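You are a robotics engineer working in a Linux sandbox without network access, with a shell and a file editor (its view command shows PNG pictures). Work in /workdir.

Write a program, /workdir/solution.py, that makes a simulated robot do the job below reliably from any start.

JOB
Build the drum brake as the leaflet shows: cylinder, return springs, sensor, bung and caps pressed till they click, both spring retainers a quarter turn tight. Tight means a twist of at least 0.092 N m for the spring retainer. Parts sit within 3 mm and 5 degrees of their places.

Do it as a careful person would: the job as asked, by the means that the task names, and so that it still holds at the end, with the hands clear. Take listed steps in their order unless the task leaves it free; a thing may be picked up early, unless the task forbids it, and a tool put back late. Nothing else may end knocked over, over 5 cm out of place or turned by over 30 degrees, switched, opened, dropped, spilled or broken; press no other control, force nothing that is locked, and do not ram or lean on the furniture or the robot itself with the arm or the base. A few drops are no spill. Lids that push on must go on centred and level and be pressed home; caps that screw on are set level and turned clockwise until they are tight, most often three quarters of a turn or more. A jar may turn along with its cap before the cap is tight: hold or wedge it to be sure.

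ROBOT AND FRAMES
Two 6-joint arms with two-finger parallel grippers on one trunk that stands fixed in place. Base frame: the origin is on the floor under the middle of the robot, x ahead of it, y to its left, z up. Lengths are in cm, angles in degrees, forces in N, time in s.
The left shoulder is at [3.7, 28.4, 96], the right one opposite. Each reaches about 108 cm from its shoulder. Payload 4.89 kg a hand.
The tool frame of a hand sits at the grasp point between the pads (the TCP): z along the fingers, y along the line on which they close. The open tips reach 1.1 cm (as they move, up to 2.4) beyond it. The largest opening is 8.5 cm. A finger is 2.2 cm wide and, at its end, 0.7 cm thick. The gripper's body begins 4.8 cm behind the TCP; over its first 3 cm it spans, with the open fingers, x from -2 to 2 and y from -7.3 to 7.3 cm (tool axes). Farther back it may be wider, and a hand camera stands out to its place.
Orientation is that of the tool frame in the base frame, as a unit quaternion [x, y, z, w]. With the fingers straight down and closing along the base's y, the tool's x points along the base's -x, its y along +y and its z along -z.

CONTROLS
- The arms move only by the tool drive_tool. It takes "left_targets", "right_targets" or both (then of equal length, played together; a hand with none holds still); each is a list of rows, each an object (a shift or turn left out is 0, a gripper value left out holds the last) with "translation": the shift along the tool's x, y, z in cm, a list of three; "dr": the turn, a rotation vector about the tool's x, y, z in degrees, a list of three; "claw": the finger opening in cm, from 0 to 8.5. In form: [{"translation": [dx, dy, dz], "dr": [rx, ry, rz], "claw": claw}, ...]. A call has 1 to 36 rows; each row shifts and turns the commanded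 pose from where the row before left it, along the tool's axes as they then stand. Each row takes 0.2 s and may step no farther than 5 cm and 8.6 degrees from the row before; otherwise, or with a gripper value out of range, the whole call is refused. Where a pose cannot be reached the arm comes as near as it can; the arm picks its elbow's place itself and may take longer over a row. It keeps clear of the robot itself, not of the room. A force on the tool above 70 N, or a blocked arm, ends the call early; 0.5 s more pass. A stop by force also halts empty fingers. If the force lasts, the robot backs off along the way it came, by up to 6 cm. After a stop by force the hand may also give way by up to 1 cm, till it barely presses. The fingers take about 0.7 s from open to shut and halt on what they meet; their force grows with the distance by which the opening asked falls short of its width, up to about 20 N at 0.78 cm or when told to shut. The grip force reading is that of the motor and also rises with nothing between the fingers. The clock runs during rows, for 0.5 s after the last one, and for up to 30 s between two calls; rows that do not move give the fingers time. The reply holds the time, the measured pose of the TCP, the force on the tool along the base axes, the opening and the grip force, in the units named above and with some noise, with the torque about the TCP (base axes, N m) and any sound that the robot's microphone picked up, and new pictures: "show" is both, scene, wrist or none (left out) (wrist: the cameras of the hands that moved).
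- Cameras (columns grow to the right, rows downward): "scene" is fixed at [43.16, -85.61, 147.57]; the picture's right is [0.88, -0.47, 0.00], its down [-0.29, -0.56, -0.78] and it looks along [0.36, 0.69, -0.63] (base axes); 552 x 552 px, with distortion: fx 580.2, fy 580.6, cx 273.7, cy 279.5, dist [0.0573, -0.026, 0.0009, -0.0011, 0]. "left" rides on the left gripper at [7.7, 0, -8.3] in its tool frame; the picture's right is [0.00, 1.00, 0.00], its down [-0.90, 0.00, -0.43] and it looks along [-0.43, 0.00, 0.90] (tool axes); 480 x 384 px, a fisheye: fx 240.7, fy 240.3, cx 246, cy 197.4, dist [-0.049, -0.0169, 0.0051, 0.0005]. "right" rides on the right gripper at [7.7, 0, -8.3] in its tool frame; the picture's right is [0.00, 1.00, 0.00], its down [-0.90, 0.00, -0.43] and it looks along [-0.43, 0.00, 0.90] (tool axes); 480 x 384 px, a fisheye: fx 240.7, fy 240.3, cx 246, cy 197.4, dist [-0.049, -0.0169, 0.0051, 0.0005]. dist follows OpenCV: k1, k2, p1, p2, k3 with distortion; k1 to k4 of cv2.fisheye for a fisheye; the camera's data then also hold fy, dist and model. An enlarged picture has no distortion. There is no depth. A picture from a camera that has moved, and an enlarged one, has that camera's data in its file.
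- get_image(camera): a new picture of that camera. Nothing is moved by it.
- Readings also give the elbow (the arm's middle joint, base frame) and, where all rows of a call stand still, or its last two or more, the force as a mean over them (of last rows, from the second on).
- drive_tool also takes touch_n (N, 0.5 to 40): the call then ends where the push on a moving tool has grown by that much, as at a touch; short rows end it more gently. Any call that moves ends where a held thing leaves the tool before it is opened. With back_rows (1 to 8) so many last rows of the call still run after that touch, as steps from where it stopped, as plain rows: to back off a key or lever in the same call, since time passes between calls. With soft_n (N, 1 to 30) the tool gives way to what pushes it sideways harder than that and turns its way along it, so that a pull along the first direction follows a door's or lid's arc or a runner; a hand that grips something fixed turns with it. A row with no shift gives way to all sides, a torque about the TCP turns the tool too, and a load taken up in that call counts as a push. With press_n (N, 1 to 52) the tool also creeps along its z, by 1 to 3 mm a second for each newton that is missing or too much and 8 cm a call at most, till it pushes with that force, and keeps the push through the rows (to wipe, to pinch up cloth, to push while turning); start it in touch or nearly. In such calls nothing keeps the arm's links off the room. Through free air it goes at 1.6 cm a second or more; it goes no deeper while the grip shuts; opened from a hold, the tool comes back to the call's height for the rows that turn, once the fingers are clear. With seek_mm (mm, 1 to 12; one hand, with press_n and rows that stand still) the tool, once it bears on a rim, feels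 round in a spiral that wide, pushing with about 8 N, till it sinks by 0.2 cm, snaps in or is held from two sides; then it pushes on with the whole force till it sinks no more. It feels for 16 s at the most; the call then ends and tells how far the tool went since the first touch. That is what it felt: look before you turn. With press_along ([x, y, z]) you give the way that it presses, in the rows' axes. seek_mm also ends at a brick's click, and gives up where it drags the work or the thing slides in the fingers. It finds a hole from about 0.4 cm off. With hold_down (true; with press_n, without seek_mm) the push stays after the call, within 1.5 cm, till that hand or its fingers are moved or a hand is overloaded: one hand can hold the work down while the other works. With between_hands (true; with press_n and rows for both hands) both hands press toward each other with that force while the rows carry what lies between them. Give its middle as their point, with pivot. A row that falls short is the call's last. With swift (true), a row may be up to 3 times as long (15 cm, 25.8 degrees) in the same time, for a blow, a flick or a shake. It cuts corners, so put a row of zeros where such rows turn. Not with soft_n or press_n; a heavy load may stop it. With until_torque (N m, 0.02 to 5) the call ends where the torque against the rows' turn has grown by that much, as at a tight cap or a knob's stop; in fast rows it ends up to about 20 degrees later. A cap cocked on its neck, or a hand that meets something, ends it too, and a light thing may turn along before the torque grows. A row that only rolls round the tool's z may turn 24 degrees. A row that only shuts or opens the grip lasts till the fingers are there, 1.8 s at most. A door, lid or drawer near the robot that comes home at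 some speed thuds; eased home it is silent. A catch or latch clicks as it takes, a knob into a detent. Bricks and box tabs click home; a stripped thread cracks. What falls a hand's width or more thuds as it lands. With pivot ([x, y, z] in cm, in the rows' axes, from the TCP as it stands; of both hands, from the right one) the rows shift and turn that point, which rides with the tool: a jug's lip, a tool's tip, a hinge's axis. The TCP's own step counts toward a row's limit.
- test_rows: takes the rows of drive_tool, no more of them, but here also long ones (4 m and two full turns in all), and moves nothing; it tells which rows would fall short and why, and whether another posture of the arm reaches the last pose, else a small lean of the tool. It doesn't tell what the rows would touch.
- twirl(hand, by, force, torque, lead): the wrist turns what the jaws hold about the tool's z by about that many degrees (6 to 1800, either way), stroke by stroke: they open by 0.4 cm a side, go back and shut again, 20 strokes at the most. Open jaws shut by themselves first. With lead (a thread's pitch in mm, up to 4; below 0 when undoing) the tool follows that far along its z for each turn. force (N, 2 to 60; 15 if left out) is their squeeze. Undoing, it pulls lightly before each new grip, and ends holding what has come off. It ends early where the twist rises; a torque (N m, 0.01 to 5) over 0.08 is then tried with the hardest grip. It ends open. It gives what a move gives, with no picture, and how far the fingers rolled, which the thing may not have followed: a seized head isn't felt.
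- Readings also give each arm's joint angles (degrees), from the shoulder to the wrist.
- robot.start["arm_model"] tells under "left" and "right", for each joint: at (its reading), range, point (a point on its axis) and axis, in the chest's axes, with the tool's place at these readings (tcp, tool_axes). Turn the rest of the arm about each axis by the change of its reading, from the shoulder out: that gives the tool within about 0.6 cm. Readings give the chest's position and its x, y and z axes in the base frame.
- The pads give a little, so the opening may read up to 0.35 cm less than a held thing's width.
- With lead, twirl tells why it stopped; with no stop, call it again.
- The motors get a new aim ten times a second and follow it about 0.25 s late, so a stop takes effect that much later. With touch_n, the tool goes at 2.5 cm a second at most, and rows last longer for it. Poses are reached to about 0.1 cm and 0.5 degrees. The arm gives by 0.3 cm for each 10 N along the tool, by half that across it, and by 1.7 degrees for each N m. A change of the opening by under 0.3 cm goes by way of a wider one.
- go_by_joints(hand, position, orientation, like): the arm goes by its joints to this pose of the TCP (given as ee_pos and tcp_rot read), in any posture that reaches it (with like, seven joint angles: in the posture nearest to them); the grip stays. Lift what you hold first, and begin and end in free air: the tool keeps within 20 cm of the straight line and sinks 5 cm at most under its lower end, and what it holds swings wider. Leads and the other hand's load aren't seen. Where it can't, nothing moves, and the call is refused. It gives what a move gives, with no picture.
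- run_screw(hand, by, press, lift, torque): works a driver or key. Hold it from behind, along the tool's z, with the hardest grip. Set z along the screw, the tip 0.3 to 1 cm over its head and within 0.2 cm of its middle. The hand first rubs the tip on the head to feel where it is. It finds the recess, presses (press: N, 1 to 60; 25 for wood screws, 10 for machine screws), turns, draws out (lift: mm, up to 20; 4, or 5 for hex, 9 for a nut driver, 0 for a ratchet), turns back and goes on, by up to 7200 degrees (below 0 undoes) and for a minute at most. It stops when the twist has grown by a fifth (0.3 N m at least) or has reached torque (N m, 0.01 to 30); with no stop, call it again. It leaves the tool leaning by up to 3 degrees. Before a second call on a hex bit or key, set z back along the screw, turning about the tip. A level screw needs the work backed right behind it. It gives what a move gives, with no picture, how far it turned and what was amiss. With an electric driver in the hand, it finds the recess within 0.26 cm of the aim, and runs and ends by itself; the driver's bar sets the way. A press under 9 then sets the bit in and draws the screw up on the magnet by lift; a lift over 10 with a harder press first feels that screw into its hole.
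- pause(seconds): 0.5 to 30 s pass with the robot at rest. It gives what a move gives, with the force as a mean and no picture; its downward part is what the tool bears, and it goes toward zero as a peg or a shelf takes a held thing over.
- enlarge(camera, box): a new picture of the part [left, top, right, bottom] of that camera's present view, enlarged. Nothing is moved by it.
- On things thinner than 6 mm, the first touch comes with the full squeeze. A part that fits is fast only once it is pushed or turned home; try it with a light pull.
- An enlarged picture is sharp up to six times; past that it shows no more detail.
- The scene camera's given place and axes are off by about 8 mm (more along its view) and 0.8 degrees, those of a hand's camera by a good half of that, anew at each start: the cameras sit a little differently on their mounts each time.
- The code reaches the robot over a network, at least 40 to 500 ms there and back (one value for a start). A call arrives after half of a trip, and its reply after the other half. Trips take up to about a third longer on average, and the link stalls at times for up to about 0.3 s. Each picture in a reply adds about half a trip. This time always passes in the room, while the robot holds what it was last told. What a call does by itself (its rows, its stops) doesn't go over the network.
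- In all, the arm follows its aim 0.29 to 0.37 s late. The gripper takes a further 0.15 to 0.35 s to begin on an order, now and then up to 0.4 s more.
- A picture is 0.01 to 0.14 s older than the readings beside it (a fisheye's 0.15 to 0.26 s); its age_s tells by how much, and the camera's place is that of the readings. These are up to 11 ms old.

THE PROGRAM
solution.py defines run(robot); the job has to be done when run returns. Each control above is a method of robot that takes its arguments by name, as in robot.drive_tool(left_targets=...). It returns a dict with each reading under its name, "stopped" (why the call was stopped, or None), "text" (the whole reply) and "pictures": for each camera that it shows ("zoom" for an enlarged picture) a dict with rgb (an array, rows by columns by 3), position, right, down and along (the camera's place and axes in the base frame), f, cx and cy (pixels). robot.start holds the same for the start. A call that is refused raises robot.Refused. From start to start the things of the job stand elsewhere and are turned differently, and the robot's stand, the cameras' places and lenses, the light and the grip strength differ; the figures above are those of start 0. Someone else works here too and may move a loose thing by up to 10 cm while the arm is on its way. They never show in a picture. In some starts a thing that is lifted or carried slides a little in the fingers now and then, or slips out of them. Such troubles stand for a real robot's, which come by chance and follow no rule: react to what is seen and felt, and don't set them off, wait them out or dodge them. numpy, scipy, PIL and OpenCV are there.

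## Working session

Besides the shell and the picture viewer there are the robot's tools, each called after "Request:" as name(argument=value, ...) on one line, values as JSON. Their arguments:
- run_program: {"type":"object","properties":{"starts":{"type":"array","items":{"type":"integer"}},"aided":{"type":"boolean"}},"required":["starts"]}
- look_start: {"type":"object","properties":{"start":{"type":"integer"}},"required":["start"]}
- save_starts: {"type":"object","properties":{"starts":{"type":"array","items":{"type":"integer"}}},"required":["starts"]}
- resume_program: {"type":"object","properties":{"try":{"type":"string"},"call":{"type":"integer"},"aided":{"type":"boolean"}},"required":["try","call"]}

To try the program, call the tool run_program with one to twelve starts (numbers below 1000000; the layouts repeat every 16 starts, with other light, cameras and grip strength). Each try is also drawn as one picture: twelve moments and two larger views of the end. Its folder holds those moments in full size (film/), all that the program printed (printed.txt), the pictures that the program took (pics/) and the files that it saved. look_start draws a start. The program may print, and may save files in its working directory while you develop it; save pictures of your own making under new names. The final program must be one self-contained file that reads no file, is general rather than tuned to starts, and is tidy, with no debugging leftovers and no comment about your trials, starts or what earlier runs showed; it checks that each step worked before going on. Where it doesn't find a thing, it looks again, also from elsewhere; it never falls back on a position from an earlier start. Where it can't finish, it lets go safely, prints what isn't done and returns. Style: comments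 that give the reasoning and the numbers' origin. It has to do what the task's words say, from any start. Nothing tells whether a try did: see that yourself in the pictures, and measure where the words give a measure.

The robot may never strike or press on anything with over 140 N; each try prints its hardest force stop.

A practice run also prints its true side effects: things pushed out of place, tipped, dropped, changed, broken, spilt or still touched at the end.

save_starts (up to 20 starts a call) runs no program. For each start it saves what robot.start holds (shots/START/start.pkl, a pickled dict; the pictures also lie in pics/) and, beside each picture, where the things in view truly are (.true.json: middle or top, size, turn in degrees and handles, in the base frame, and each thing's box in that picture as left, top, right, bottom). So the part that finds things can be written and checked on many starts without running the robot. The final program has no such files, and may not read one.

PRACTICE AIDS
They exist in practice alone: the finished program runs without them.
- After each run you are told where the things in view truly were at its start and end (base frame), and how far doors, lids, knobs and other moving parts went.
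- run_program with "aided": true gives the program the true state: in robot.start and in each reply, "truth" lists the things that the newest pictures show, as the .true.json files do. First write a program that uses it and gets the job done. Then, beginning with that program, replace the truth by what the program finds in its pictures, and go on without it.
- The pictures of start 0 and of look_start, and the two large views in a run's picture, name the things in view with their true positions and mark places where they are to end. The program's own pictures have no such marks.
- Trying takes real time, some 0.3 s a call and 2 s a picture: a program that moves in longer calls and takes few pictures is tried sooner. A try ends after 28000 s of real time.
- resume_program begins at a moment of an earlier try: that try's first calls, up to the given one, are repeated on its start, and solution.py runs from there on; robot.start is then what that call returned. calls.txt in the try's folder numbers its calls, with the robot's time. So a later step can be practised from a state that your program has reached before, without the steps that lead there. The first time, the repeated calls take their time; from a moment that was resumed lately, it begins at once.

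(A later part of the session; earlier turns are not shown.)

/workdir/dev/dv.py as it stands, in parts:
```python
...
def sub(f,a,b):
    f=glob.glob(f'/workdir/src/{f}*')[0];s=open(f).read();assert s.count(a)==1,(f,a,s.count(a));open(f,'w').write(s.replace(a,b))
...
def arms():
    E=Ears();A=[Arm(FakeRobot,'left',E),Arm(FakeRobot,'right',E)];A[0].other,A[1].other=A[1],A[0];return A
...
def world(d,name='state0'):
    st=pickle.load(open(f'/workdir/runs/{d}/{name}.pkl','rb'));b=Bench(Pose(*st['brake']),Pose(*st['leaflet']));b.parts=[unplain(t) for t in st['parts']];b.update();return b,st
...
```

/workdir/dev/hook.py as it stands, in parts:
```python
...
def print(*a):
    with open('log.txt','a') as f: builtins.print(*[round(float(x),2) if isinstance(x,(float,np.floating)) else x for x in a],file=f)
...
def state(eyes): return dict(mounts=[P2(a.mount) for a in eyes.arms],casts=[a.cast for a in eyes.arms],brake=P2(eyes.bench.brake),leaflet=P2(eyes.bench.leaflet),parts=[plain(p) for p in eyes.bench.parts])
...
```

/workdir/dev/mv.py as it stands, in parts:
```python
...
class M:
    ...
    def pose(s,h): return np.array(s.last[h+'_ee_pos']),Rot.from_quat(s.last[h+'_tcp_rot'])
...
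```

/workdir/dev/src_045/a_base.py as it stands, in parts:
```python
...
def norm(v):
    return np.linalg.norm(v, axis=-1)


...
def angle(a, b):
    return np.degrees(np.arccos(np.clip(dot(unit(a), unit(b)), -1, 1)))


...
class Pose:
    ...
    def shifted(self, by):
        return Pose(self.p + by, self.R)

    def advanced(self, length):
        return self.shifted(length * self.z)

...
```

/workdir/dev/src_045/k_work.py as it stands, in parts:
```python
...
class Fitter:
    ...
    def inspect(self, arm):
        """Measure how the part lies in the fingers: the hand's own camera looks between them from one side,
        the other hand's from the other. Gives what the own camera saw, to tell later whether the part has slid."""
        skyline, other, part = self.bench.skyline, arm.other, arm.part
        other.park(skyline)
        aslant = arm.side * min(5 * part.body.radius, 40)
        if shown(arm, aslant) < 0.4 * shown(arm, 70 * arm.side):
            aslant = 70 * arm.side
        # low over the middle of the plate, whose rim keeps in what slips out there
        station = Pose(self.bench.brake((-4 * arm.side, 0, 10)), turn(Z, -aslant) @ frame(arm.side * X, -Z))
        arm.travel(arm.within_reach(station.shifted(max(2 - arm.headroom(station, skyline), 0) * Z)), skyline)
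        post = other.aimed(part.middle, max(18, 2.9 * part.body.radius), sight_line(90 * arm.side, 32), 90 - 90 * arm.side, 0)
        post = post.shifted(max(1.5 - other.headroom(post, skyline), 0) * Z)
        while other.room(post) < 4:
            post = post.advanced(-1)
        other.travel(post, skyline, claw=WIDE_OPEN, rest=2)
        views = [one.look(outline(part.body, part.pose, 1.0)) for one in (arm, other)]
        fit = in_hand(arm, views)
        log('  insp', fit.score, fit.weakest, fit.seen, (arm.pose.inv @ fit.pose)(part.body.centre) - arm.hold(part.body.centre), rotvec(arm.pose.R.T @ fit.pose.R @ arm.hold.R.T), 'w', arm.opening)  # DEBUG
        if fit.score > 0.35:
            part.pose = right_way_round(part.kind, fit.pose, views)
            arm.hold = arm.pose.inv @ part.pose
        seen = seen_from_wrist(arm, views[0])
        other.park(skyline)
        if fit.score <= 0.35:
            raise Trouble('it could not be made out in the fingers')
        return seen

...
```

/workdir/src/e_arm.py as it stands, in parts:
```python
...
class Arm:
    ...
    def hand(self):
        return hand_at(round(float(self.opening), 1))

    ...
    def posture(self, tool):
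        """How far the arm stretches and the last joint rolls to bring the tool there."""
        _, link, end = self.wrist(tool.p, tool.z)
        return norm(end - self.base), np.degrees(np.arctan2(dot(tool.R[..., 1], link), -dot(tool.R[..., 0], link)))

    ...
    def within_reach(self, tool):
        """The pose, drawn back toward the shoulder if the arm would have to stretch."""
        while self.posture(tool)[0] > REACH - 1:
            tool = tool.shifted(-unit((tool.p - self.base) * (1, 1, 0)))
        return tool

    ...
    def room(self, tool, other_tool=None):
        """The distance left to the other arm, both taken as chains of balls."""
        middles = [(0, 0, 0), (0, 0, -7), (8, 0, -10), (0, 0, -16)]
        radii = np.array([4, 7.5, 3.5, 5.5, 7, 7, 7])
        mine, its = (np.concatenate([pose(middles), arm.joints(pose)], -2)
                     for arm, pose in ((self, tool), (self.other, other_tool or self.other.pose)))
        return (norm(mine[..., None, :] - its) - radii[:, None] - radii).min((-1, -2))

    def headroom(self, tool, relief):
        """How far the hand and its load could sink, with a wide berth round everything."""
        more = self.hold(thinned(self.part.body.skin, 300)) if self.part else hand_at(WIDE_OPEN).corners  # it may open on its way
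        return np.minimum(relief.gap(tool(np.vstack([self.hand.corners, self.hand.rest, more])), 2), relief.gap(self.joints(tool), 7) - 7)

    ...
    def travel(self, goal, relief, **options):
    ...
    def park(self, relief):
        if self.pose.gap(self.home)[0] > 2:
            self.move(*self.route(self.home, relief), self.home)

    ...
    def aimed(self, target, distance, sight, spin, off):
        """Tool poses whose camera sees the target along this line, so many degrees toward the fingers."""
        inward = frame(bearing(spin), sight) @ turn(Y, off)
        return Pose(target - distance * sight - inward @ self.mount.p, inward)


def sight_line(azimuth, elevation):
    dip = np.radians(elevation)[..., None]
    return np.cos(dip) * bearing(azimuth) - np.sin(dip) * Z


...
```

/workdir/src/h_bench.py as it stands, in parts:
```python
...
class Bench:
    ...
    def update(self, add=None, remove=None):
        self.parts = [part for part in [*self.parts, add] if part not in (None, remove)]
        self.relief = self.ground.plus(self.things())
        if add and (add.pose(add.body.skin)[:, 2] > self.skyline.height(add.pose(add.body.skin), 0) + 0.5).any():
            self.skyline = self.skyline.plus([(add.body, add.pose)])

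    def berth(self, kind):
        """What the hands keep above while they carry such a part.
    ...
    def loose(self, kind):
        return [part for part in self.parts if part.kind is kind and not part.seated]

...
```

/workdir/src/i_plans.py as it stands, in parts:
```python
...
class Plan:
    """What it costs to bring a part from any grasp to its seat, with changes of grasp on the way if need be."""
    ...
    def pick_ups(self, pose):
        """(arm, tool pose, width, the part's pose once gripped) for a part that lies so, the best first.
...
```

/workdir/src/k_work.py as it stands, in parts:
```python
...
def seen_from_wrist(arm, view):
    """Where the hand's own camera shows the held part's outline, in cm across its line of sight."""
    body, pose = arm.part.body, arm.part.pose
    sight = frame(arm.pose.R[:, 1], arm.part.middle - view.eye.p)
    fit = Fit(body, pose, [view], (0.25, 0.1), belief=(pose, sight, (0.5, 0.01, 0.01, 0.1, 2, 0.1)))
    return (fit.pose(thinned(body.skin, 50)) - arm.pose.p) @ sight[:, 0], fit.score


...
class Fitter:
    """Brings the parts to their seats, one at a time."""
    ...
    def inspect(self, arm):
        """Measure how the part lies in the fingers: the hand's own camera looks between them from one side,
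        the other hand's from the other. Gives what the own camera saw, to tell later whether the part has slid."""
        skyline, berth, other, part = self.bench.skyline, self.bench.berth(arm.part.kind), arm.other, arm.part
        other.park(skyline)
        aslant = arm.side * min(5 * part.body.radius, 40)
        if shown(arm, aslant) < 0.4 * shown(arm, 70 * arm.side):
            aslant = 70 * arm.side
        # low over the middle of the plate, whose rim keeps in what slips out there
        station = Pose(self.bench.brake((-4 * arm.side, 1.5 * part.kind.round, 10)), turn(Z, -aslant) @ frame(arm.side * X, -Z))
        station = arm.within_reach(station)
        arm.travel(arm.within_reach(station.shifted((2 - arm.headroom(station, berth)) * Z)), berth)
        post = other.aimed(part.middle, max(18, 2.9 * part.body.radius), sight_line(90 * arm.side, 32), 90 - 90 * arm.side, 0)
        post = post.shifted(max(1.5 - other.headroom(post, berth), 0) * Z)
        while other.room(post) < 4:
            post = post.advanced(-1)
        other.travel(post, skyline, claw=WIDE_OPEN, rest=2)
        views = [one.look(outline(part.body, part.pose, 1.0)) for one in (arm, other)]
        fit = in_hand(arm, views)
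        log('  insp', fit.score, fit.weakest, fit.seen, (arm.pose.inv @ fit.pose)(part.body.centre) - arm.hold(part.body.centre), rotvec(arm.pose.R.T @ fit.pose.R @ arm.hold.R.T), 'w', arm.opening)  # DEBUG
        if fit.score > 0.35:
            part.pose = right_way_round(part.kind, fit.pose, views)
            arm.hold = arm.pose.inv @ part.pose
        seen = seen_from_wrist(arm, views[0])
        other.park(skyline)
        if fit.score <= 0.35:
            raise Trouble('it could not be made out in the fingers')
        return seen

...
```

```bash
cd /workdir && ./dv <<'E'
sub('k_',"""        skyline, berth, other, part = self.bench.skyline, self.bench.berth(arm.part.kind), arm.other, arm.part
        other.park(skyline)
""","""        berth, other, part = self.bench.berth(arm.part.kind), arm.other, arm.part
        other.park(self.bench.skyline)
""")
sub('k_',"other.travel(post, skyline, claw=WIDE_OPEN, rest=2)","other.travel(post, berth, claw=WIDE_OPEN, rest=2)")
sub('k_',"""        seen = seen_from_wrist(arm, views[0])
        other.park(skyline)""","""        seen = seen_from_wrist(arm, views[0])
        other.park(berth)""")
E
cat > dev/ev_insp.py <<'E'
from dv import *
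log=lambda *a:None
A=arms();F=Fitter.__new__(Fitter);F.arms=A
todo=[(k,s) for k in KINDS for s in k.seats]
class Done(Exception): pass
ST={}
def drive(self,poses,claw=None,rest=0,**o):
    for p in poses:
        self.pose=p;ST['room']=min(ST['room'],self.room(p));ST['gap']=min(ST['gap'],F.bench.relief.gap(p(np.vstack([self.hand.corners,self.hand.rest])),.5)) if not self.part else ST['gap']
        ST['reach']&=bool(self.posture(p)[0]<REACH+.5)
    if claw is not None: self.opening=np.array(claw)
    if self.part: self.part.pose=self.pose@self.hold
    return {'stopped':None}
Arm.drive=drive
def look(self,p): raise Done
Arm.look=look
for d in sys.argv[1:]:
  states=sorted(int(re.findall(r'state(\d+)',f)[0]) for f in glob.glob(f'/workdir/runs/{d}/state*'))
  out=[]
  for (kind,seat),n in list(zip(todo,states)):
    if not kind.round: continue
    b,st=world(d,f'state{n}');F.bench=b
    if not b.loose(kind): continue
    part=min(b.loose(kind),key=lambda p:norm(p.middle-b.brake(seat.p)));p0=part.pose
    plan=Plan(kind,b.brake@seat,A,b);b.update(remove=part)
    ch=list(itertools.islice(plan.pick_ups(part.pose),0,400,40));res=[]
    for arm,tool,width,gr in ch:
        part.pose=p0
        arm.part,arm.hold,arm.width,arm.opening=part,tool.inv@part.pose,width,np.array(width);arm.other.part=None;arm.other.pose=arm.other.home;arm.other.opening=np.array(8.5)
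        arm.pose=tool.shifted(3*Z);ST.update(room=99,gap=99,reach=True)
        try: F.inspect(arm)
        except Done:
            eye=(arm.other.pose@arm.other.mount).p;dist=norm(eye-part.middle);el=90-angle(part.middle-eye,-Z)
            arm.other.park(b.berth(kind));res.append((ST['room'],ST['gap'],dist,el,ST['reach']))
        except Trouble as t: print(d,kind.name,arm.name,t)
    r=np.array(res);out.append(f'{kind.name[:4]} r{r[:,0].min():.1f} g{r[:,1].min():.1f} d{r[:,2].max():.0f} e{r[:,3].max():.0f} {int(r[:,4].min())}')
  print(d,b.brake.p[:2],*out[::2],sep=' | ',flush=True)
E
cd dev; nproc; (for s in 85 86 87 88 89 90 91 92; do echo 042_start$s; done; for s in 101 102 103 104 105 106 107 108; do echo 044_start$s; done) | xargs -P 4 -n 1 timeout 500 python ev_insp.py
```

```text
2
042_start88 piston left the arms are in each other's way
042_start88 piston right the arms are in each other's way
042_start88 piston right the arms are in each other's way
042_start88 piston left the arms are in each other's way
042_start88 piston left the arms are in each other's way
042_start88 piston left the arms are in each other's way
042_start88 bung right the arms are in each other's way
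042_start88 bung right the arms are in each other's way
042_start88 bung right the arms are in each other's way
042_start88 bung right the arms are in each other's way
042_start88 sensor left the arms are in each other's way
042_start88 sensor left the arms are in each other's way
042_start88 sensor left the arms are in each other's way
042_start88 sensor left the arms are in each other's way
042_start88 hold-down spring left the arms are in each other's way
042_start88 | [85.48  -6.001] | pist r4.0 g3.7 d21 e32 1 | bung r4.1 g5.6 d26 e44 1 | hold r3.8 g2.2 d19 e32 1 | spri r4.1 g3.7 d24 e41 1 | pivo r4.0 g3.9 d24 e41 1
042_start87 piston right the arms are in each other's way
042_start87 piston right the arms are in each other's way
042_start87 piston left the arms are in each other's way
042_start87 piston right the arms are in each other's way
042_start87 piston left the arms are in each other's way
042_start87 piston right the arms are in each other's way
042_start87 sensor left the arms are in each other's way
042_start87 | [80.494 -0.998] | pist r4.2 g2.5 d26 e43 1 | bung r4.1 g5.5 d26 e44 1 | hold r4.1 g3.4 d23 e40 1 | spri r4.0 g3.7 d24 e41 1 | pivo r4.0 g4.2 d24 e40 1
042_start86 piston left the arms are in each other's way
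042_start86 piston left the arms are in each other's way
042_start86 bung right the arms are in each other's way
042_start86 bung right the arms are in each other's way
042_start86 bung right the arms are in each other's way
042_start86 sensor left the arms are in each other's way
042_start86 sensor left the arms are in each other's way
042_start86 sensor left the arms are in each other's way
042_start86 | [80.492 -1.004] | pist r4.0 g1.8 d26 e43 1 | bung r4.0 g6.1 d26 e44 1 | hold r4.1 g2.9 d23 e40 1 | spri r4.0 g3.7 d24 e41 1 | pivo r4.1 g4.2 d24 e41 1
042_start85 piston left the arms are in each other's way
042_start85 piston left the arms are in each other's way
042_start85 piston left the arms are in each other's way
042_start85 piston right the arms are in each other's way
042_start85 piston left the arms are in each other's way
042_start85 bung right the arms are in each other's way
042_start85 bung right the arms are in each other's way
042_start85 sensor left the arms are in each other's way
042_start85 | [80.49  -5.982] | pist r3.7 g2.9 d25 e43 1 | bung r4.1 g5.5 d26 e45 1 | hold r4.0 g3.4 d23 e40 1 | spri r4.0 g3.7 d24 e41 1 | pivo r4.1 g4.1 d25 e40 1
042_start92 piston left the arms are in each other's way
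042_start92 piston right the arms are in each other's way
042_start92 piston right the arms are in each other's way
042_start92 piston right the arms are in each other's way
042_start92 piston left the arms are in each other's way
042_start92 piston left the arms are in each other's way
042_start92 piston left the arms are in each other's way
042_start92 piston left the arms are in each other's way
042_start92 piston left the arms are in each other's way
042_start92 piston left the arms are in each other's way
042_start92 piston left the arms are in each other's way
042_start92 bung right the arms are in each other's way
042_start92 bung right the arms are in each other's way
042_start92 bung right the arms are in each other's way
042_start92 bung right the arms are in each other's way
042_start92 sensor right the arms are in each other's way
042_start92 sensor right the arms are in each other's way
042_start92 sensor right the arms are in each other's way
042_start92 sensor right the arms are in each other's way
042_start92 sensor left the arms are in each other's way
042_start92 sensor right the arms are in each other's way
042_start92 | [85.495 -5.999] | pist r4.3 g4.2 d26 e43 1 | bung r4.1 g5.5 d26 e41 1 | hold r4.0 g3.4 d23 e40 1 | spri r4.2 g3.7 d24 e40 1 | pivo r4.0 g4.2 d24 e41 1
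042_start89 piston left the arms are in each other's way
042_start89 piston left the arms are in each other's way
042_start89 bung right the arms are in each other's way
042_start89 bung right the arms are in each other's way
042_start89 bung right the arms are in each other's way
042_start89 bung right the arms are in each other's way
042_start89 sensor left the arms are in each other's way
042_start89 sensor left the arms are in each other's way
042_start89 sensor left the arms are in each other's way
042_start89 sensor left the arms are in each other's way
042_start89 | [80.491 -5.998] | pist r4.1 g6.4 d26 e43 1 | bung r4.2 g5.6 d26 e44 1 | hold r4.0 g3.4 d23 e40 1 | spri r4.0 g3.6 d24 e40 1 | pivo r4.1 g4.1 d24 e41 1
042_start90 piston left the arms are in each other's way
042_start90 piston left the arms are in each other's way
042_start90 piston left the arms are in each other's way
042_start90 bung right the arms are in each other's way
042_start90 bung right the arms are in each other's way
042_start90 sensor left the arms are in each other's way
042_start90 sensor left the arms are in each other's way
042_start90 sensor left the arms are in each other's way
042_start90 sensor left the arms are in each other's way
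042_start90 sensor left the arms are in each other's way
042_start90 | [80.494  4.005] | pist r4.0 g6.9 d26 e44 1 | bung r4.1 g6.1 d26 e44 1 | hold r4.1 g3.3 d23 e40 1 | spri r4.0 g3.7 d24 e40 1 | pivo r4.0 g4.1 d24 e40 1
042_start91 piston right the arms are in each other's way
042_start91 piston right the arms are in each other's way
042_start91 piston right the arms are in each other's way
042_start91 piston right the arms are in each other's way
042_start91 piston right the arms are in each other's way
042_start91 bung right the arms are in each other's way
042_start91 bung right the arms are in each other's way
042_start91 bung right the arms are in each other's way
042_start91 | [ 80.483 -11.   ] | pist r4.1 g5.1 d27 e44 1 | bung r4.2 g5.6 d26 e44 1 | hold r4.1 g3.4 d24 e40 1 | spri r4.0 g3.6 d24 e41 1 | pivo r4.0 g4.1 d25 e41 1
044_start104 piston left the arms are in each other's way
044_start104 piston left the arms are in each other's way
044_start104 piston left the arms are in each other's way
044_start104 piston left the arms are in each other's way
044_start104 piston left the arms are in each other's way
044_start104 piston left the arms are in each other's way
044_start104 piston left the arms are in each other's way
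044_start104 bung right the arms are in each other's way
044_start104 bung right the arms are in each other's way
044_start104 bung right the arms are in each other's way
044_start104 sensor left the arms are in each other's way
044_start104 sensor left the arms are in each other's way
044_start104 sensor left the arms are in each other's way
044_start104 sensor right the arms are in each other's way
044_start104 sensor left the arms are in each other's way
044_start104 hold-down spring left the arms are in each other's way
044_start104 hold-down spring left the arms are in each other's way
044_start104 hold-down spring left the arms are in each other's way
044_start104 hold-down spring left the arms are in each other's way
044_start104 | [85.477 -5.996] | pist r4.0 g3.7 d21 e32 1 | bung r4.0 g5.6 d26 e44 1 | hold r4.0 g2.7 d19 e32 1 | spri r4.0 g3.7 d24 e41 1 | pivo r4.0 g4.2 d25 e41 1
044_start103 piston left the arms are in each other's way
044_start103 piston left the arms are in each other's way
044_start103 piston left the arms are in each other's way
044_start103 piston right the arms are in each other's way
044_start103 piston left the arms are in each other's way
044_start103 piston left the arms are in each other's way
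044_start103 piston left the arms are in each other's way
044_start103 bung right the arms are in each other's way
044_start103 sensor left the arms are in each other's way
044_start103 sensor left the arms are in each other's way
044_start103 | [80.474 -0.984] | pist r4.1 g7.0 d26 e44 1 | bung r4.1 g5.5 d25 e44 1 | hold r4.1 g3.4 d23 e40 1 | spri r4.2 g3.8 d24 e41 1 | pivo r4.1 g4.1 d25 e40 1
044_start101 piston left the arms are in each other's way
044_start101 piston left the arms are in each other's way
044_start101 piston left the arms are in each other's way
044_start101 bung right the arms are in each other's way
044_start101 bung right the arms are in each other's way
044_start101 bung right the arms are in each other's way
044_start101 bung right the arms are in each other's way
044_start101 bung right the arms are in each other's way
044_start101 bung right the arms are in each other's way
044_start101 sensor left the arms are in each other's way
044_start101 sensor left the arms are in each other's way
044_start101 | [80.485 -5.995] | pist r4.1 g2.9 d24 e43 1 | bung r4.1 g6.9 d26 e45 1 | hold r4.1 g3.4 d23 e40 1 | spri r4.0 g3.2 d24 e41 1 | pivo r4.1 g4.2 d25 e41 1
044_start102 piston left the arms are in each other's way
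044_start102 piston left the arms are in each other's way
044_start102 piston left the arms are in each other's way
044_start102 bung right the arms are in each other's way
044_start102 bung right the arms are in each other's way
044_start102 bung right the arms are in each other's way
044_start102 bung right the arms are in each other's way
044_start102 sensor left the arms are in each other's way
044_start102 sensor left the arms are in each other's way
044_start102 | [80.474 -1.005] | pist r4.1 g2.9 d26 e44 1 | bung r4.0 g5.5 d25 e44 1 | hold r4.0 g2.9 d22 e40 1 | spri r4.0 g3.6 d24 e41 1 | pivo r4.1 g4.1 d25 e40 1
044_start105 piston left the arms are in each other's way
044_start105 piston left the arms are in each other's way
044_start105 bung right the arms are in each other's way
044_start105 bung right the arms are in each other's way
044_start105 sensor left the arms are in each other's way
044_start105 sensor left the arms are in each other's way
044_start105 | [80.499 -6.016] | pist r3.8 g1.8 d25 e43 1 | bung r4.1 g6.1 d26 e44 1 | hold r4.0 g3.3 d23 e40 1 | spri r4.0 g3.6 d24 e40 1 | pivo r4.1 g4.1 d24 e41 1
044_start108 piston left the arms are in each other's way
044_start108 piston right the arms are in each other's way
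044_start108 piston left the arms are in each other's way
044_start108 piston right the arms are in each other's way
044_start108 piston right the arms are in each other's way
044_start108 piston left the arms are in each other's way
044_start108 piston left the arms are in each other's way
044_start108 piston left the arms are in each other's way
044_start108 piston left the arms are in each other's way
044_start108 bung right the arms are in each other's way
044_start108 sensor right the arms are in each other's way
044_start108 sensor right the arms are in each other's way
044_start108 sensor right the arms are in each other's way
044_start108 sensor right the arms are in each other's way
044_start108 sensor left the arms are in each other's way
044_start108 sensor right the arms are in each other's way
044_start108 | [85.519 -6.008] | pist r4.0 g1.8 d25 e44 1 | bung r4.1 g5.6 d26 e44 1 | hold r4.1 g2.9 d22 e40 1 | spri r4.0 g3.7 d24 e41 1 | pivo r4.0 g4.2 d25 e41 1
044_start107 bung right the arms are in each other's way
044_start107 bung right the arms are in each other's way
044_start107 | [ 80.49  -10.998] | pist r4.1 g1.9 d27 e44 1 | bung r4.0 g5.6 d26 e44 1 | hold r4.1 g3.4 d24 e40 1 | spri r4.0 g3.6 d24 e41 1 | pivo r4.0 g4.1 d24 e40 1
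044_start106 piston right the arms are in each other's way
044_start106 piston left the arms are in each other's way
044_start106 piston right the arms are in each other's way
044_start106 piston left the arms are in each other's way
044_start106 piston left the arms are in each other's way
044_start106 piston left the arms are in each other's way
044_start106 bung right the arms are in each other's way
044_start106 bung right the arms are in each other's way
044_start106 bung right the arms are in each other's way
044_start106 sensor left the arms are in each other's way
044_start106 sensor left the arms are in each other's way
044_start106 sensor left the arms are in each other's way
044_start106 | [80.473  3.996] | pist r4.1 g2.9 d26 e44 1 | bung r4.1 g6.1 d26 e44 1 | hold r4.0 g3.3 d23 e40 1 | spri r4.0 g3.7 d24 e41 1 | pivo r4.1 g4.1 d25 e41 1
```

```bash
cd /workdir/dev; sed 's/^for d in sys.argv/Bench.berth=lambda s,k:s.skyline\nfor d in sys.argv/' ev_insp.py > ev_insp_old.py; (for s in 85 88 91 92; do echo 042_start$s; done) | xargs -P 2 -n 1 timeout 500 python ev_insp_old.py; cat ../src/c_shapes.py | sed -n 1,157p | grep -n "BRAKE_TOP\|PLATE_RADIUS\|BENCH\b\|BENCH_\|WORK_H" ; cat slips.py
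```

```text
042_start85 | [80.49  -5.982] | pist r3.9 g6.7 d22 e35 1 | bung r4.1 g6.7 d22 e35 1 | hold r3.9 g3.1 d22 e36 1 | spri r4.1 g3.6 d21 e37 1 | pivo r4.0 g3.1 d22 e37 1
042_start88 | [85.48  -6.001] | pist r3.9 g5.6 d23 e35 1 | bung r4.1 g6.6 d21 e35 1 | hold r4.0 g3.7 d22 e35 1 | spri r4.1 g3.1 d22 e37 1 | pivo r4.1 g3.1 d22 e37 1
042_start91 | [ 80.483 -11.   ] | pist r4.0 g6.7 d23 e35 1 | bung r4.0 g6.7 d22 e35 1 | hold r3.9 g2.9 d22 e36 1 | spri r4.0 g3.0 d22 e37 1 | pivo r4.1 g3.0 d22 e37 1
042_start92 | [85.495 -5.999] | pist r3.9 g5.7 d20 e35 1 | bung r4.1 g7.2 d21 e35 1 | hold r4.0 g3.0 d22 e35 1 | spri r4.1 g3.1 d22 e36 1 | pivo r4.0 g3.1 d22 e37 1
11:PLATE_RADIUS, HUB_TOP = 12.5, 0.15
13:BENCH, TRAY = -3.0, -2.0  # the plate stands on a pedestal
14:BENCH_FRONT, BENCH_HALF = -22.5, 65
32:        slot, ring(0, 0, -0.4, 0.6, 12.15, PLATE_RADIUS - 0.04), rod((0, 0, 0), (0, 0, HUB_TOP), 1.2),
52:        solids.append(Box((left, right), (-16.5, 14.35), (BENCH, TRAY)))
118:BRAKE_TOP = Body([rod(5.4 * Z, 5.45 * Z, PLATE_RADIUS)])
import glob,re,sys,numpy as np
np.set_printoptions(precision=1,suppress=True)
num=r'[-\d.e]+'
for f in sorted(glob.glob('runs/0*/log.txt')):
    if f[5:8]<(sys.argv[1] if len(sys.argv)>1 else '037'): continue
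    L=open(f).read().splitlines()
    for i,l in enumerate(L):
        if l.endswith('slipped out of the fingers') and L[i-1].startswith('!!'):
            kind=l.split(':')[0];t=L[i-1]
            st=re.search(r"\['(\w+)'",t)[1]
            ps=[np.array([float(x) for x in m.split(',')]) for m in re.findall(r'array\(\[([^\]]*)\]',t)]
            p=min(ps,key=lambda q:q[2])
            end=None;n=0
            for m in L[i+1:]:
                if m.startswith('  pre') or m.startswith('==') or m.startswith('!!'): break
                g=re.match(r'  follow .*-> (.*?) (-?[\d.]+) \[([^\]]*)\]',m)
                if g:
                    n+=1
                    if g[1].strip()==kind[:8].strip() and float(g[2])>.45: end=np.array([float(x) for x in g[3].split()])
            print(f[5:8],f[14:-8].rjust(3),kind[:10].ljust(10),st.ljust(9),p,end,'' if end is None else round(np.linalg.norm((end-p)[:2]),1),n,'thud'*('thud' in L[i-2]))
```

```bash
cd /workdir; python dev/slips.py 037 | tail -70; sed -n 8,16p src/c_shapes.py
```

```text
038  57 pawl       inspect   [76.9  9.8 87. ] [87.2  7.2 74.6] 10.7 2 
038  59 wheel cyli pick      [61.3 31.2 80.9] [61.6 32.1 76.1] 1.0 1 
038  59 piston     pick      [67.3  4.8 80.1] [67.   5.  75.3] 0.4 1 
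038  61 bung       bring     [75.8 -1.6 87.8] [ 66.3 -18.6  75. ] 19.4 3 
038  61 pivot cap  inspect   [ 85.5 -27.   83.5] [ 69.  -15.2  74.7] 20.3 6 
038  63 sensor     bring     [79.  -1.3 86.7] [78.8  2.2 77.9] 3.5 2 
038  63 sensor     inspect   [ 73.5 -11.   89.8] None  1 thud
039  64 wheel cyli inspect   [100.4  30.1  80.6] [102.8  29.7  75.2] 2.4 1 
039  64 pawl       pick      [ 89.  -38.5  80.5] [ 89.4 -36.3  75.3] 2.2 1 
039  65 red return pick      [68.5 35.7 81. ] [67.8 40.4 74.5] 4.7 2 
039  68 piston     pick      [73.3 38.4 79.5] [74.2 37.8 75.3] 1.1 1 
039  68 red return inspect   [82.9 14.1 87.2] [86.1 10.8 74.8] 4.6 2 
040  71 wheel cyli inspect   [65.6  7.  87. ] [62.7 13.5 75.2] 7.1 2 
040  74 piston     inspect   [76.2 43.  83.9] [77.9 47.8 77.1] 5.1 2 
040  74 red return inspect   [82.3  9.7 88.9] [95.2 14.3 74.4] 13.7 2 
040  74 pivot cap  inspect   [ 86.4 -16.1  85.6] [ 83.3 -22.7  74.8] 7.3 2 
040  75 bung       inspect   [ 90.7 -42.1  84.3] [ 89.7 -47.2  75.9] 5.2 3 
040  75 red return inspect   [88.1 13.  84.6] [87.6 12.8 74.6] 0.5 1 
040  75 green retu inspect   [87.5  5.9 88.6] [91.   8.7 75. ] 4.5 1 
042  89 piston     inspect   [89.3 18.7 84.4] [94.9 19.1 75.2] 5.7 1 
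042  89 piston     inspect   [ 71.2 -19.1  87.2] [ 70.6 -23.1  75.2] 4.0 2 
042  89 piston     pick      [ 71.1 -24.6  80.2] [ 70.6 -22.9  75.3] 1.8 1 
042  91 bung       bring     [ 76.5 -11.1  87.7] [ 78.1 -13.3  78.2] 2.8 2 
042  91 blue shoe  inspect   [ 69.5 -28.3  87. ] [ 69.9 -25.2  76. ] 3.1 1 
043  93 piston     inspect   [66.2 19.3 84.2] [62.5 18.7 75.3] 3.7 2 thud
043  99 green retu inspect   [82.6 19.5 87.3] [84.8 23.9 74.8] 4.9 1 thud
044 101 pawl       inspect   [ 87.3 -23.   84.6] [ 99.8 -29.7  74.6] 14.1 2 
044 101 lever      inspect   [ 80.4 -42.3  83.8] [ 79.6 -53.5  74.8] 11.2 2 
044 102 bung       bring     [76.3 -0.9 84.2] [77.8 -5.9 78.2] 5.2 2 
044 102 pivot cap  inspect   [ 78.9 -11.8  87. ] [ 83.9 -23.4  74.8] 12.7 4 
044 103 piston     inspect   [70.4 18.3 84.2] [69.6 21.9 75.2] 3.6 2 
044 103 silver sho inspect   [86.3 17.2 86.7] [86.2 16.8 76. ] 0.5 1 
044 103 strut      pick      [82.2 40.4 80.5] [82.  38.9 75.8] 1.5 1 
044 103 red return pick      [71.9 44.3 80.3] [71.4 40.7 75.5] 3.6 1 
044 103 spring ret pick      [ 77.9 -30.   80.4] [ 78.5 -29.4  75. ] 0.8 1 
044 103 pawl       inspect   [ 70.5 -19.3  85. ] [ 66.4 -19.1  74.3] 4.2 1 
044 104 sensor     inspect   [79.9  5.  88.2] [76.2 11.2 74.8] 7.2 2 thud
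044 104 red return pick      [93.7 31.3 80.8] [95.4 30.7 75.5] 1.8 1 
044 104 pivot cap  inspect   [ 88.7 -25.8  85. ] [ 89.9 -30.4  74.5] 4.8 2 
044 105 piston     inspect   [89.6 19.4 84.4] [99.9 19.7 75.3] 10.3 2 
044 105 strut      inspect   [81.8 12.8 86.1] [81.3 17.7 75.1] 4.9 2 
044 105 red return pick      [66.3  6.9 80.3] [69.   7.  74.5] 2.7 1 
044 105 pawl       inspect   [ 84.3 -25.7  84.6] [ 83.  -33.2  74.3] 7.6 2 
044 105 pawl       inspect   [ 82.5 -23.   86.2] [ 85.3 -23.1  74.3] 2.9 2 
047 130 wheel cyli bring     [89.  -5.6 85.7] [89.7 -5.1 78.2] 0.9 1 
047 130 lever      pick      [104.6 -42.6  79.9] [105.3 -43.3  74.6] 1.0 1 
047 130 pivot cap  inspect   [ 82.2 -25.5  80. ] [ 79.7 -33.2  74.8] 8.1 2 
SLOT, BOSS, BUNG_HOLE, CABLE_POST = (0, 8.8), (-4.6, -1.4), (0, -4.2), (3.6, -4.6)
HOLD_PIN, STRUT_PIN, PIVOT_PIN = (9.2, -0.8), (7.2, 3.0), (8.4, 4.8)
RED_HOLE, GREEN_HOLE = (6.1, 5.6), (5.2, -6.6)
PLATE_RADIUS, HUB_TOP = 12.5, 0.15
PADS, WEB = 0.3, 2.27    # heights of the pads that bear the shoes, and of a seated shoe's web
BENCH, TRAY = -3.0, -2.0  # the plate stands on a pedestal
BENCH_FRONT, BENCH_HALF = -22.5, 65
SOCKETS = (-32.7, -7), (41.3, 11.2)  # on the trays, for the sensor and the bung
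```

```bash
cd /workdir && ./dv <<'E'
sub('k_',"""        station = arm.within_reach(station)
        arm.travel(arm.within_reach(station.shifted((2 - arm.headroom(station, berth)) * Z)), berth)
        post = other.aimed(part.middle, max(18, 2.9 * part.body.radius), sight_line(90 * arm.side, 32), 90 - 90 * arm.side, 0)
        post = post.shifted(max(1.5 - other.headroom(post, berth), 0) * Z)
        while other.room(post) < 4:
            post = post.advanced(-1)
        other.travel(post, berth, claw=WIDE_OPEN, rest=2)
""","""        arm.travel(arm.within_reach(station.shifted(max(2 - arm.headroom(station, skyline), 0) * Z)), self.bench.berth(part.kind))
        post = other.aimed(part.middle, max(18, 2.9 * part.body.radius), sight_line(90 * arm.side, 32), 90 - 90 * arm.side, 0)
        post = post.shifted(max(1.5 - other.headroom(post, skyline), 0) * Z)
        while other.room(post) < 4:
            post = post.advanced(-1)
        other.travel(post, skyline, claw=WIDE_OPEN, rest=2)
""")
sub('k_',"""        berth, other, part = self.bench.berth(arm.part.kind), arm.other, arm.part
        other.park(self.bench.skyline)
""","""        skyline, other, part = self.bench.skyline, arm.other, arm.part
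        other.park(skyline)
""")
sub('k_',"other.park(berth)","other.park(skyline)")
E
sed -n '/def inspect/,/return seen/p' src/k_work.py
cd dev; sed -i 's/arm.other.park(b.berth(kind))/arm.other.park(b.skyline)/; s/    if not kind.round: continue/    pass/' ev_insp.py; (for s in 85 86 87 88 89 90 91 92; do echo 042_start$s; done; for s in 101 102 103 104 105 106 107 108; do echo 044_start$s; done) | xargs -P 2 -n 1 timeout 500 python ev_insp.py | cut -c1-330
```

```text
    def inspect(self, arm):
        """Measure how the part lies in the fingers: the hand's own camera looks between them from one side,
        the other hand's from the other. Gives what the own camera saw, to tell later whether the part has slid."""
        skyline, other, part = self.bench.skyline, arm.other, arm.part
        other.park(skyline)
        aslant = arm.side * min(5 * part.body.radius, 40)
        if shown(arm, aslant) < 0.4 * shown(arm, 70 * arm.side):
            aslant = 70 * arm.side
        # low over the middle of the plate, whose rim keeps in what slips out there
        station = Pose(self.bench.brake((-4 * arm.side, 1.5 * part.kind.round, 10)), turn(Z, -aslant) @ frame(arm.side * X, -Z))
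        arm.travel(arm.within_reach(station.shifted(max(2 - arm.headroom(station, skyline), 0) * Z)), self.bench.berth(part.kind))
        post = other.aimed(part.middle, max(18, 2.9 * part.body.radius), sight_line(90 * arm.side, 32), 90 - 90 * arm.side, 0)
        post = post.shifted(max(1.5 - other.headroom(post, skyline), 0) * Z)
        while other.room(post) < 4:
            post = post.advanced(-1)
        other.travel(post, skyline, claw=WIDE_OPEN, rest=2)
        views = [one.look(outline(part.body, part.pose, 1.0)) for one in (arm, other)]
        fit = in_hand(arm, views)
        log('  insp', fit.score, fit.weakest, fit.seen, (arm.pose.inv @ fit.pose)(part.body.centre) - arm.hold(part.body.centre), rotvec(arm.pose.R.T @ fit.pose.R @ arm.hold.R.T), 'w', arm.opening)  # DEBUG
        if fit.score > 0.35:
            part.pose = right_way_round(part.kind, fit.pose, views)
            arm.hold = arm.pose.inv @ part.pose
        seen = seen_from_wrist(arm, views[0])
        other.park(skyline)
        if fit.score <= 0.35:
            raise Trouble('it could not be made out in the fingers')
        return seen
042_start85 | [80.49  -5.982] | whee r4.1 g6.7 d20 e33 1 | pist r4.1 g6.7 d22 e35 1 | sens r4.1 g6.7 d18 e33 1 | silv r8.5 g16.0 d33 e32 1 | red  r4.1 g2.8 d24 e35 1 | hold r3.9 g3.1 d22 e36 1 | spri r4.1 g3.6 d21 e37 1 | pawl r4.4 g3.1 d22 e32 1 | pivo r4.0 g3.1 d22 e37 1
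042_start86 | [80.492 -1.004] | whee r4.0 g6.7 d19 e33 1 | pist r4.0 g6.7 d22 e35 1 | sens r3.9 g6.7 d18 e33 1 | silv r9.3 g16.4 d33 e32 1 | red  r4.0 g2.8 d22 e36 1 | hold r4.0 g3.0 d22 e35 1 | spri r3.9 g3.0 d22 e37 1 | pawl r4.0 g3.1 d23 e37 1 | pivo r4.0 g3.0 d22 e37 1
042_start88 | [85.48  -6.001] | whee r4.0 g5.6 d19 e33 1 | pist r4.1 g5.7 d23 e35 1 | sens r4.2 g5.7 d18 e33 1 | silv r5.9 g12.6 d33 e32 1 | red  r4.1 g2.8 d25 e36 1 | hold r4.0 g3.7 d22 e35 1 | spri r4.1 g3.1 d22 e37 1 | pawl r4.0 g3.0 d21 e37 1 | pivo r4.1 g3.1 d22 e37 1
042_start87 | [80.494 -0.998] | whee r4.0 g6.6 d22 e35 1 | pist r4.1 g6.6 d21 e35 1 | sens r3.9 g6.6 d18 e33 1 | silv r9.3 g16.3 d33 e32 1 | red  r4.1 g3.1 d26 e37 1 | hold r3.9 g3.1 d21 e36 1 | spri r4.0 g3.6 d22 e37 1 | pawl r4.0 g2.8 d21 e37 1 | pivo r4.0 g3.1 d22 e37 1
042_start89 | [80.491 -5.998] | whee r4.1 g6.7 d21 e33 1 | pist r4.0 g6.7 d23 e35 1 | sens r3.9 g6.7 d19 e33 1 | silv r7.6 g17.1 d33 e32 1 | red  r3.9 g2.7 d19 e36 1 | hold r3.9 g2.9 d22 e36 1 | spri r4.0 g2.9 d22 e36 1 | pawl r3.9 g2.7 d24 e37 1 | pivo r4.0 g2.9 d22 e37 1
042_start90 | [80.494  4.005] | whee r4.1 g6.7 d20 e33 1 | pist r4.0 g6.7 d21 e35 1 | sens r4.0 g6.7 d19 e33 1 | silv r8.9 g16.4 d33 e32 1 | red  r4.0 g2.7 d21 e35 1 | hold r4.1 g3.1 d22 e35 1 | spri r4.0 g4.1 d22 e37 1 | pawl r4.1 g3.1 d24 e37 1 | pivo r4.0 g3.1 d22 e37 1
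042_start91 | [ 80.483 -11.   ] | whee r4.0 g6.7 d21 e33 1 | pist r4.2 g6.7 d23 e35 1 | sens r3.9 g7.0 d18 e33 1 | silv r8.0 g17.3 d33 e32 1 | red  r4.0 g3.1 d20 e33 1 | hold r3.9 g2.9 d22 e36 1 | spri r4.0 g3.0 d22 e37 1 | pawl r3.9 g2.7 d21 e37 1 | pivo r4.1 g3.0 d22 e37 1
042_start92 | [85.495 -5.999] | whee r4.0 g3.9 d19 e33 1 | pist r4.1 g5.6 d23 e35 1 | sens r3.9 g5.7 d19 e33 1 | silv r7.2 g16.0 d33 e32 1 | red  r4.0 g2.9 d21 e36 1 | hold r4.0 g3.0 d22 e35 1 | spri r4.1 g3.1 d22 e36 1 | pawl r4.1 g5.2 d24 e36 1 | pivo r4.0 g3.1 d22 e37 1
044_start101 | [80.485 -5.995] | whee r4.1 g6.7 d20 e33 1 | pist r4.0 g6.7 d22 e35 1 | sens r3.9 g6.7 d18 e33 1 | silv r12.4 g16.0 d33 e32 1 | red  r4.0 g2.8 d20 e35 1 | hold r4.1 g3.0 d22 e36 1 | spri r4.1 g3.6 d22 e37 1 | pawl r5.4 g3.1 d18 e32 1 | pivo r4.0 g3.1 d22 e37 1
044_start102 | [80.474 -1.005] | whee r4.0 g6.7 d21 e33 1 | pist r4.0 g6.7 d22 e35 1 | sens r4.0 g6.7 d18 e33 1 | silv r8.0 g16.1 d33 e32 1 | red  r4.2 g2.9 d24 e36 1 | hold r4.1 g3.0 d21 e35 1 | spri r4.0 g3.0 d22 e37 1 | pawl r4.0 g3.0 d23 e37 1 | pivo r4.0 g3.0 d22 e37 1
044_start103 | [80.474 -0.984] | whee r3.9 g6.6 d22 e35 1 | pist r3.9 g6.6 d21 e35 1 | sens r3.9 g6.6 d19 e33 1 | silv r10.0 g16.4 d33 e32 1 | red  r4.1 g3.2 d26 e35 1 | hold r4.0 g3.0 d22 e36 1 | spri r4.1 g3.6 d22 e37 1 | pawl r4.0 g3.1 d23 e37 1 | pivo r4.0 g3.1 d22 e37 1
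044_start104 | [85.477 -5.996] | whee r4.0 g3.0 d20 e33 1 | pist r4.1 g5.7 d22 e35 1 | sens r3.9 g5.7 d18 e33 1 | silv r5.4 g12.5 d33 e32 1 | red  r4.7 g2.9 d19 e36 1 | hold r4.0 g3.7 d21 e35 1 | spri r4.1 g3.1 d22 e37 1 | pawl r4.0 g3.1 d24 e37 1 | pivo r4.0 g3.1 d22 e37 1
044_start105 | [80.499 -6.016] | whee r4.1 g6.6 d22 e33 1 | pist r4.0 g6.6 d22 e35 1 | sens r4.1 g6.6 d19 e33 1 | silv r6.3 g15.6 d33 e32 1 | red  r3.9 g2.8 d23 e36 1 | hold r3.9 g3.0 d22 e36 1 | spri r4.0 g3.0 d22 e36 1 | pawl r4.1 g2.8 d24 e37 1 | pivo r4.0 g3.1 d22 e37 1
044_start106 | [80.473  3.996] | whee r4.2 g6.7 d21 e33 1 | pist r3.9 g6.7 d20 e35 1 | sens r4.1 g6.7 d18 e33 1 | silv r8.4 g16.4 d33 e32 1 | red  r4.1 g2.9 d20 e35 1 | hold r4.1 g3.0 d22 e35 1 | spri r4.0 g3.0 d22 e37 1 | pawl r4.0 g3.0 d22 e37 1 | pivo r4.0 g3.0 d22 e37 1
044_start107 | [ 80.49  -10.998] | whee r4.1 g6.6 d20 e33 1 | pist r3.8 g6.6 d23 e35 1 | sens r3.9 g6.9 d19 e33 1 | silv r8.0 g17.4 d33 e32 1 | red  r4.2 g3.7 d20 e35 1 | hold r3.9 g3.1 d22 e36 1 | spri r4.0 g3.6 d22 e37 1 | pawl r3.9 g2.6 d23 e37 1 | pivo r4.0 g3.1 d22 e37 1
044_start108 | [85.519 -6.008] | whee r4.1 g3.9 d20 e33 1 | pist r3.9 g5.6 d21 e35 1 | sens r3.9 g6.7 d18 e33 1 | silv r6.6 g16.8 d33 e32 1 | red  r3.8 g3.1 d22 e36 1 | hold r3.9 g3.0 d21 e35 1 | spri r4.0 g3.0 d22 e37 1 | pawl r4.3 g5.7 d24 e36 1 | pivo r4.0 g3.0 d22 e37 1
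```

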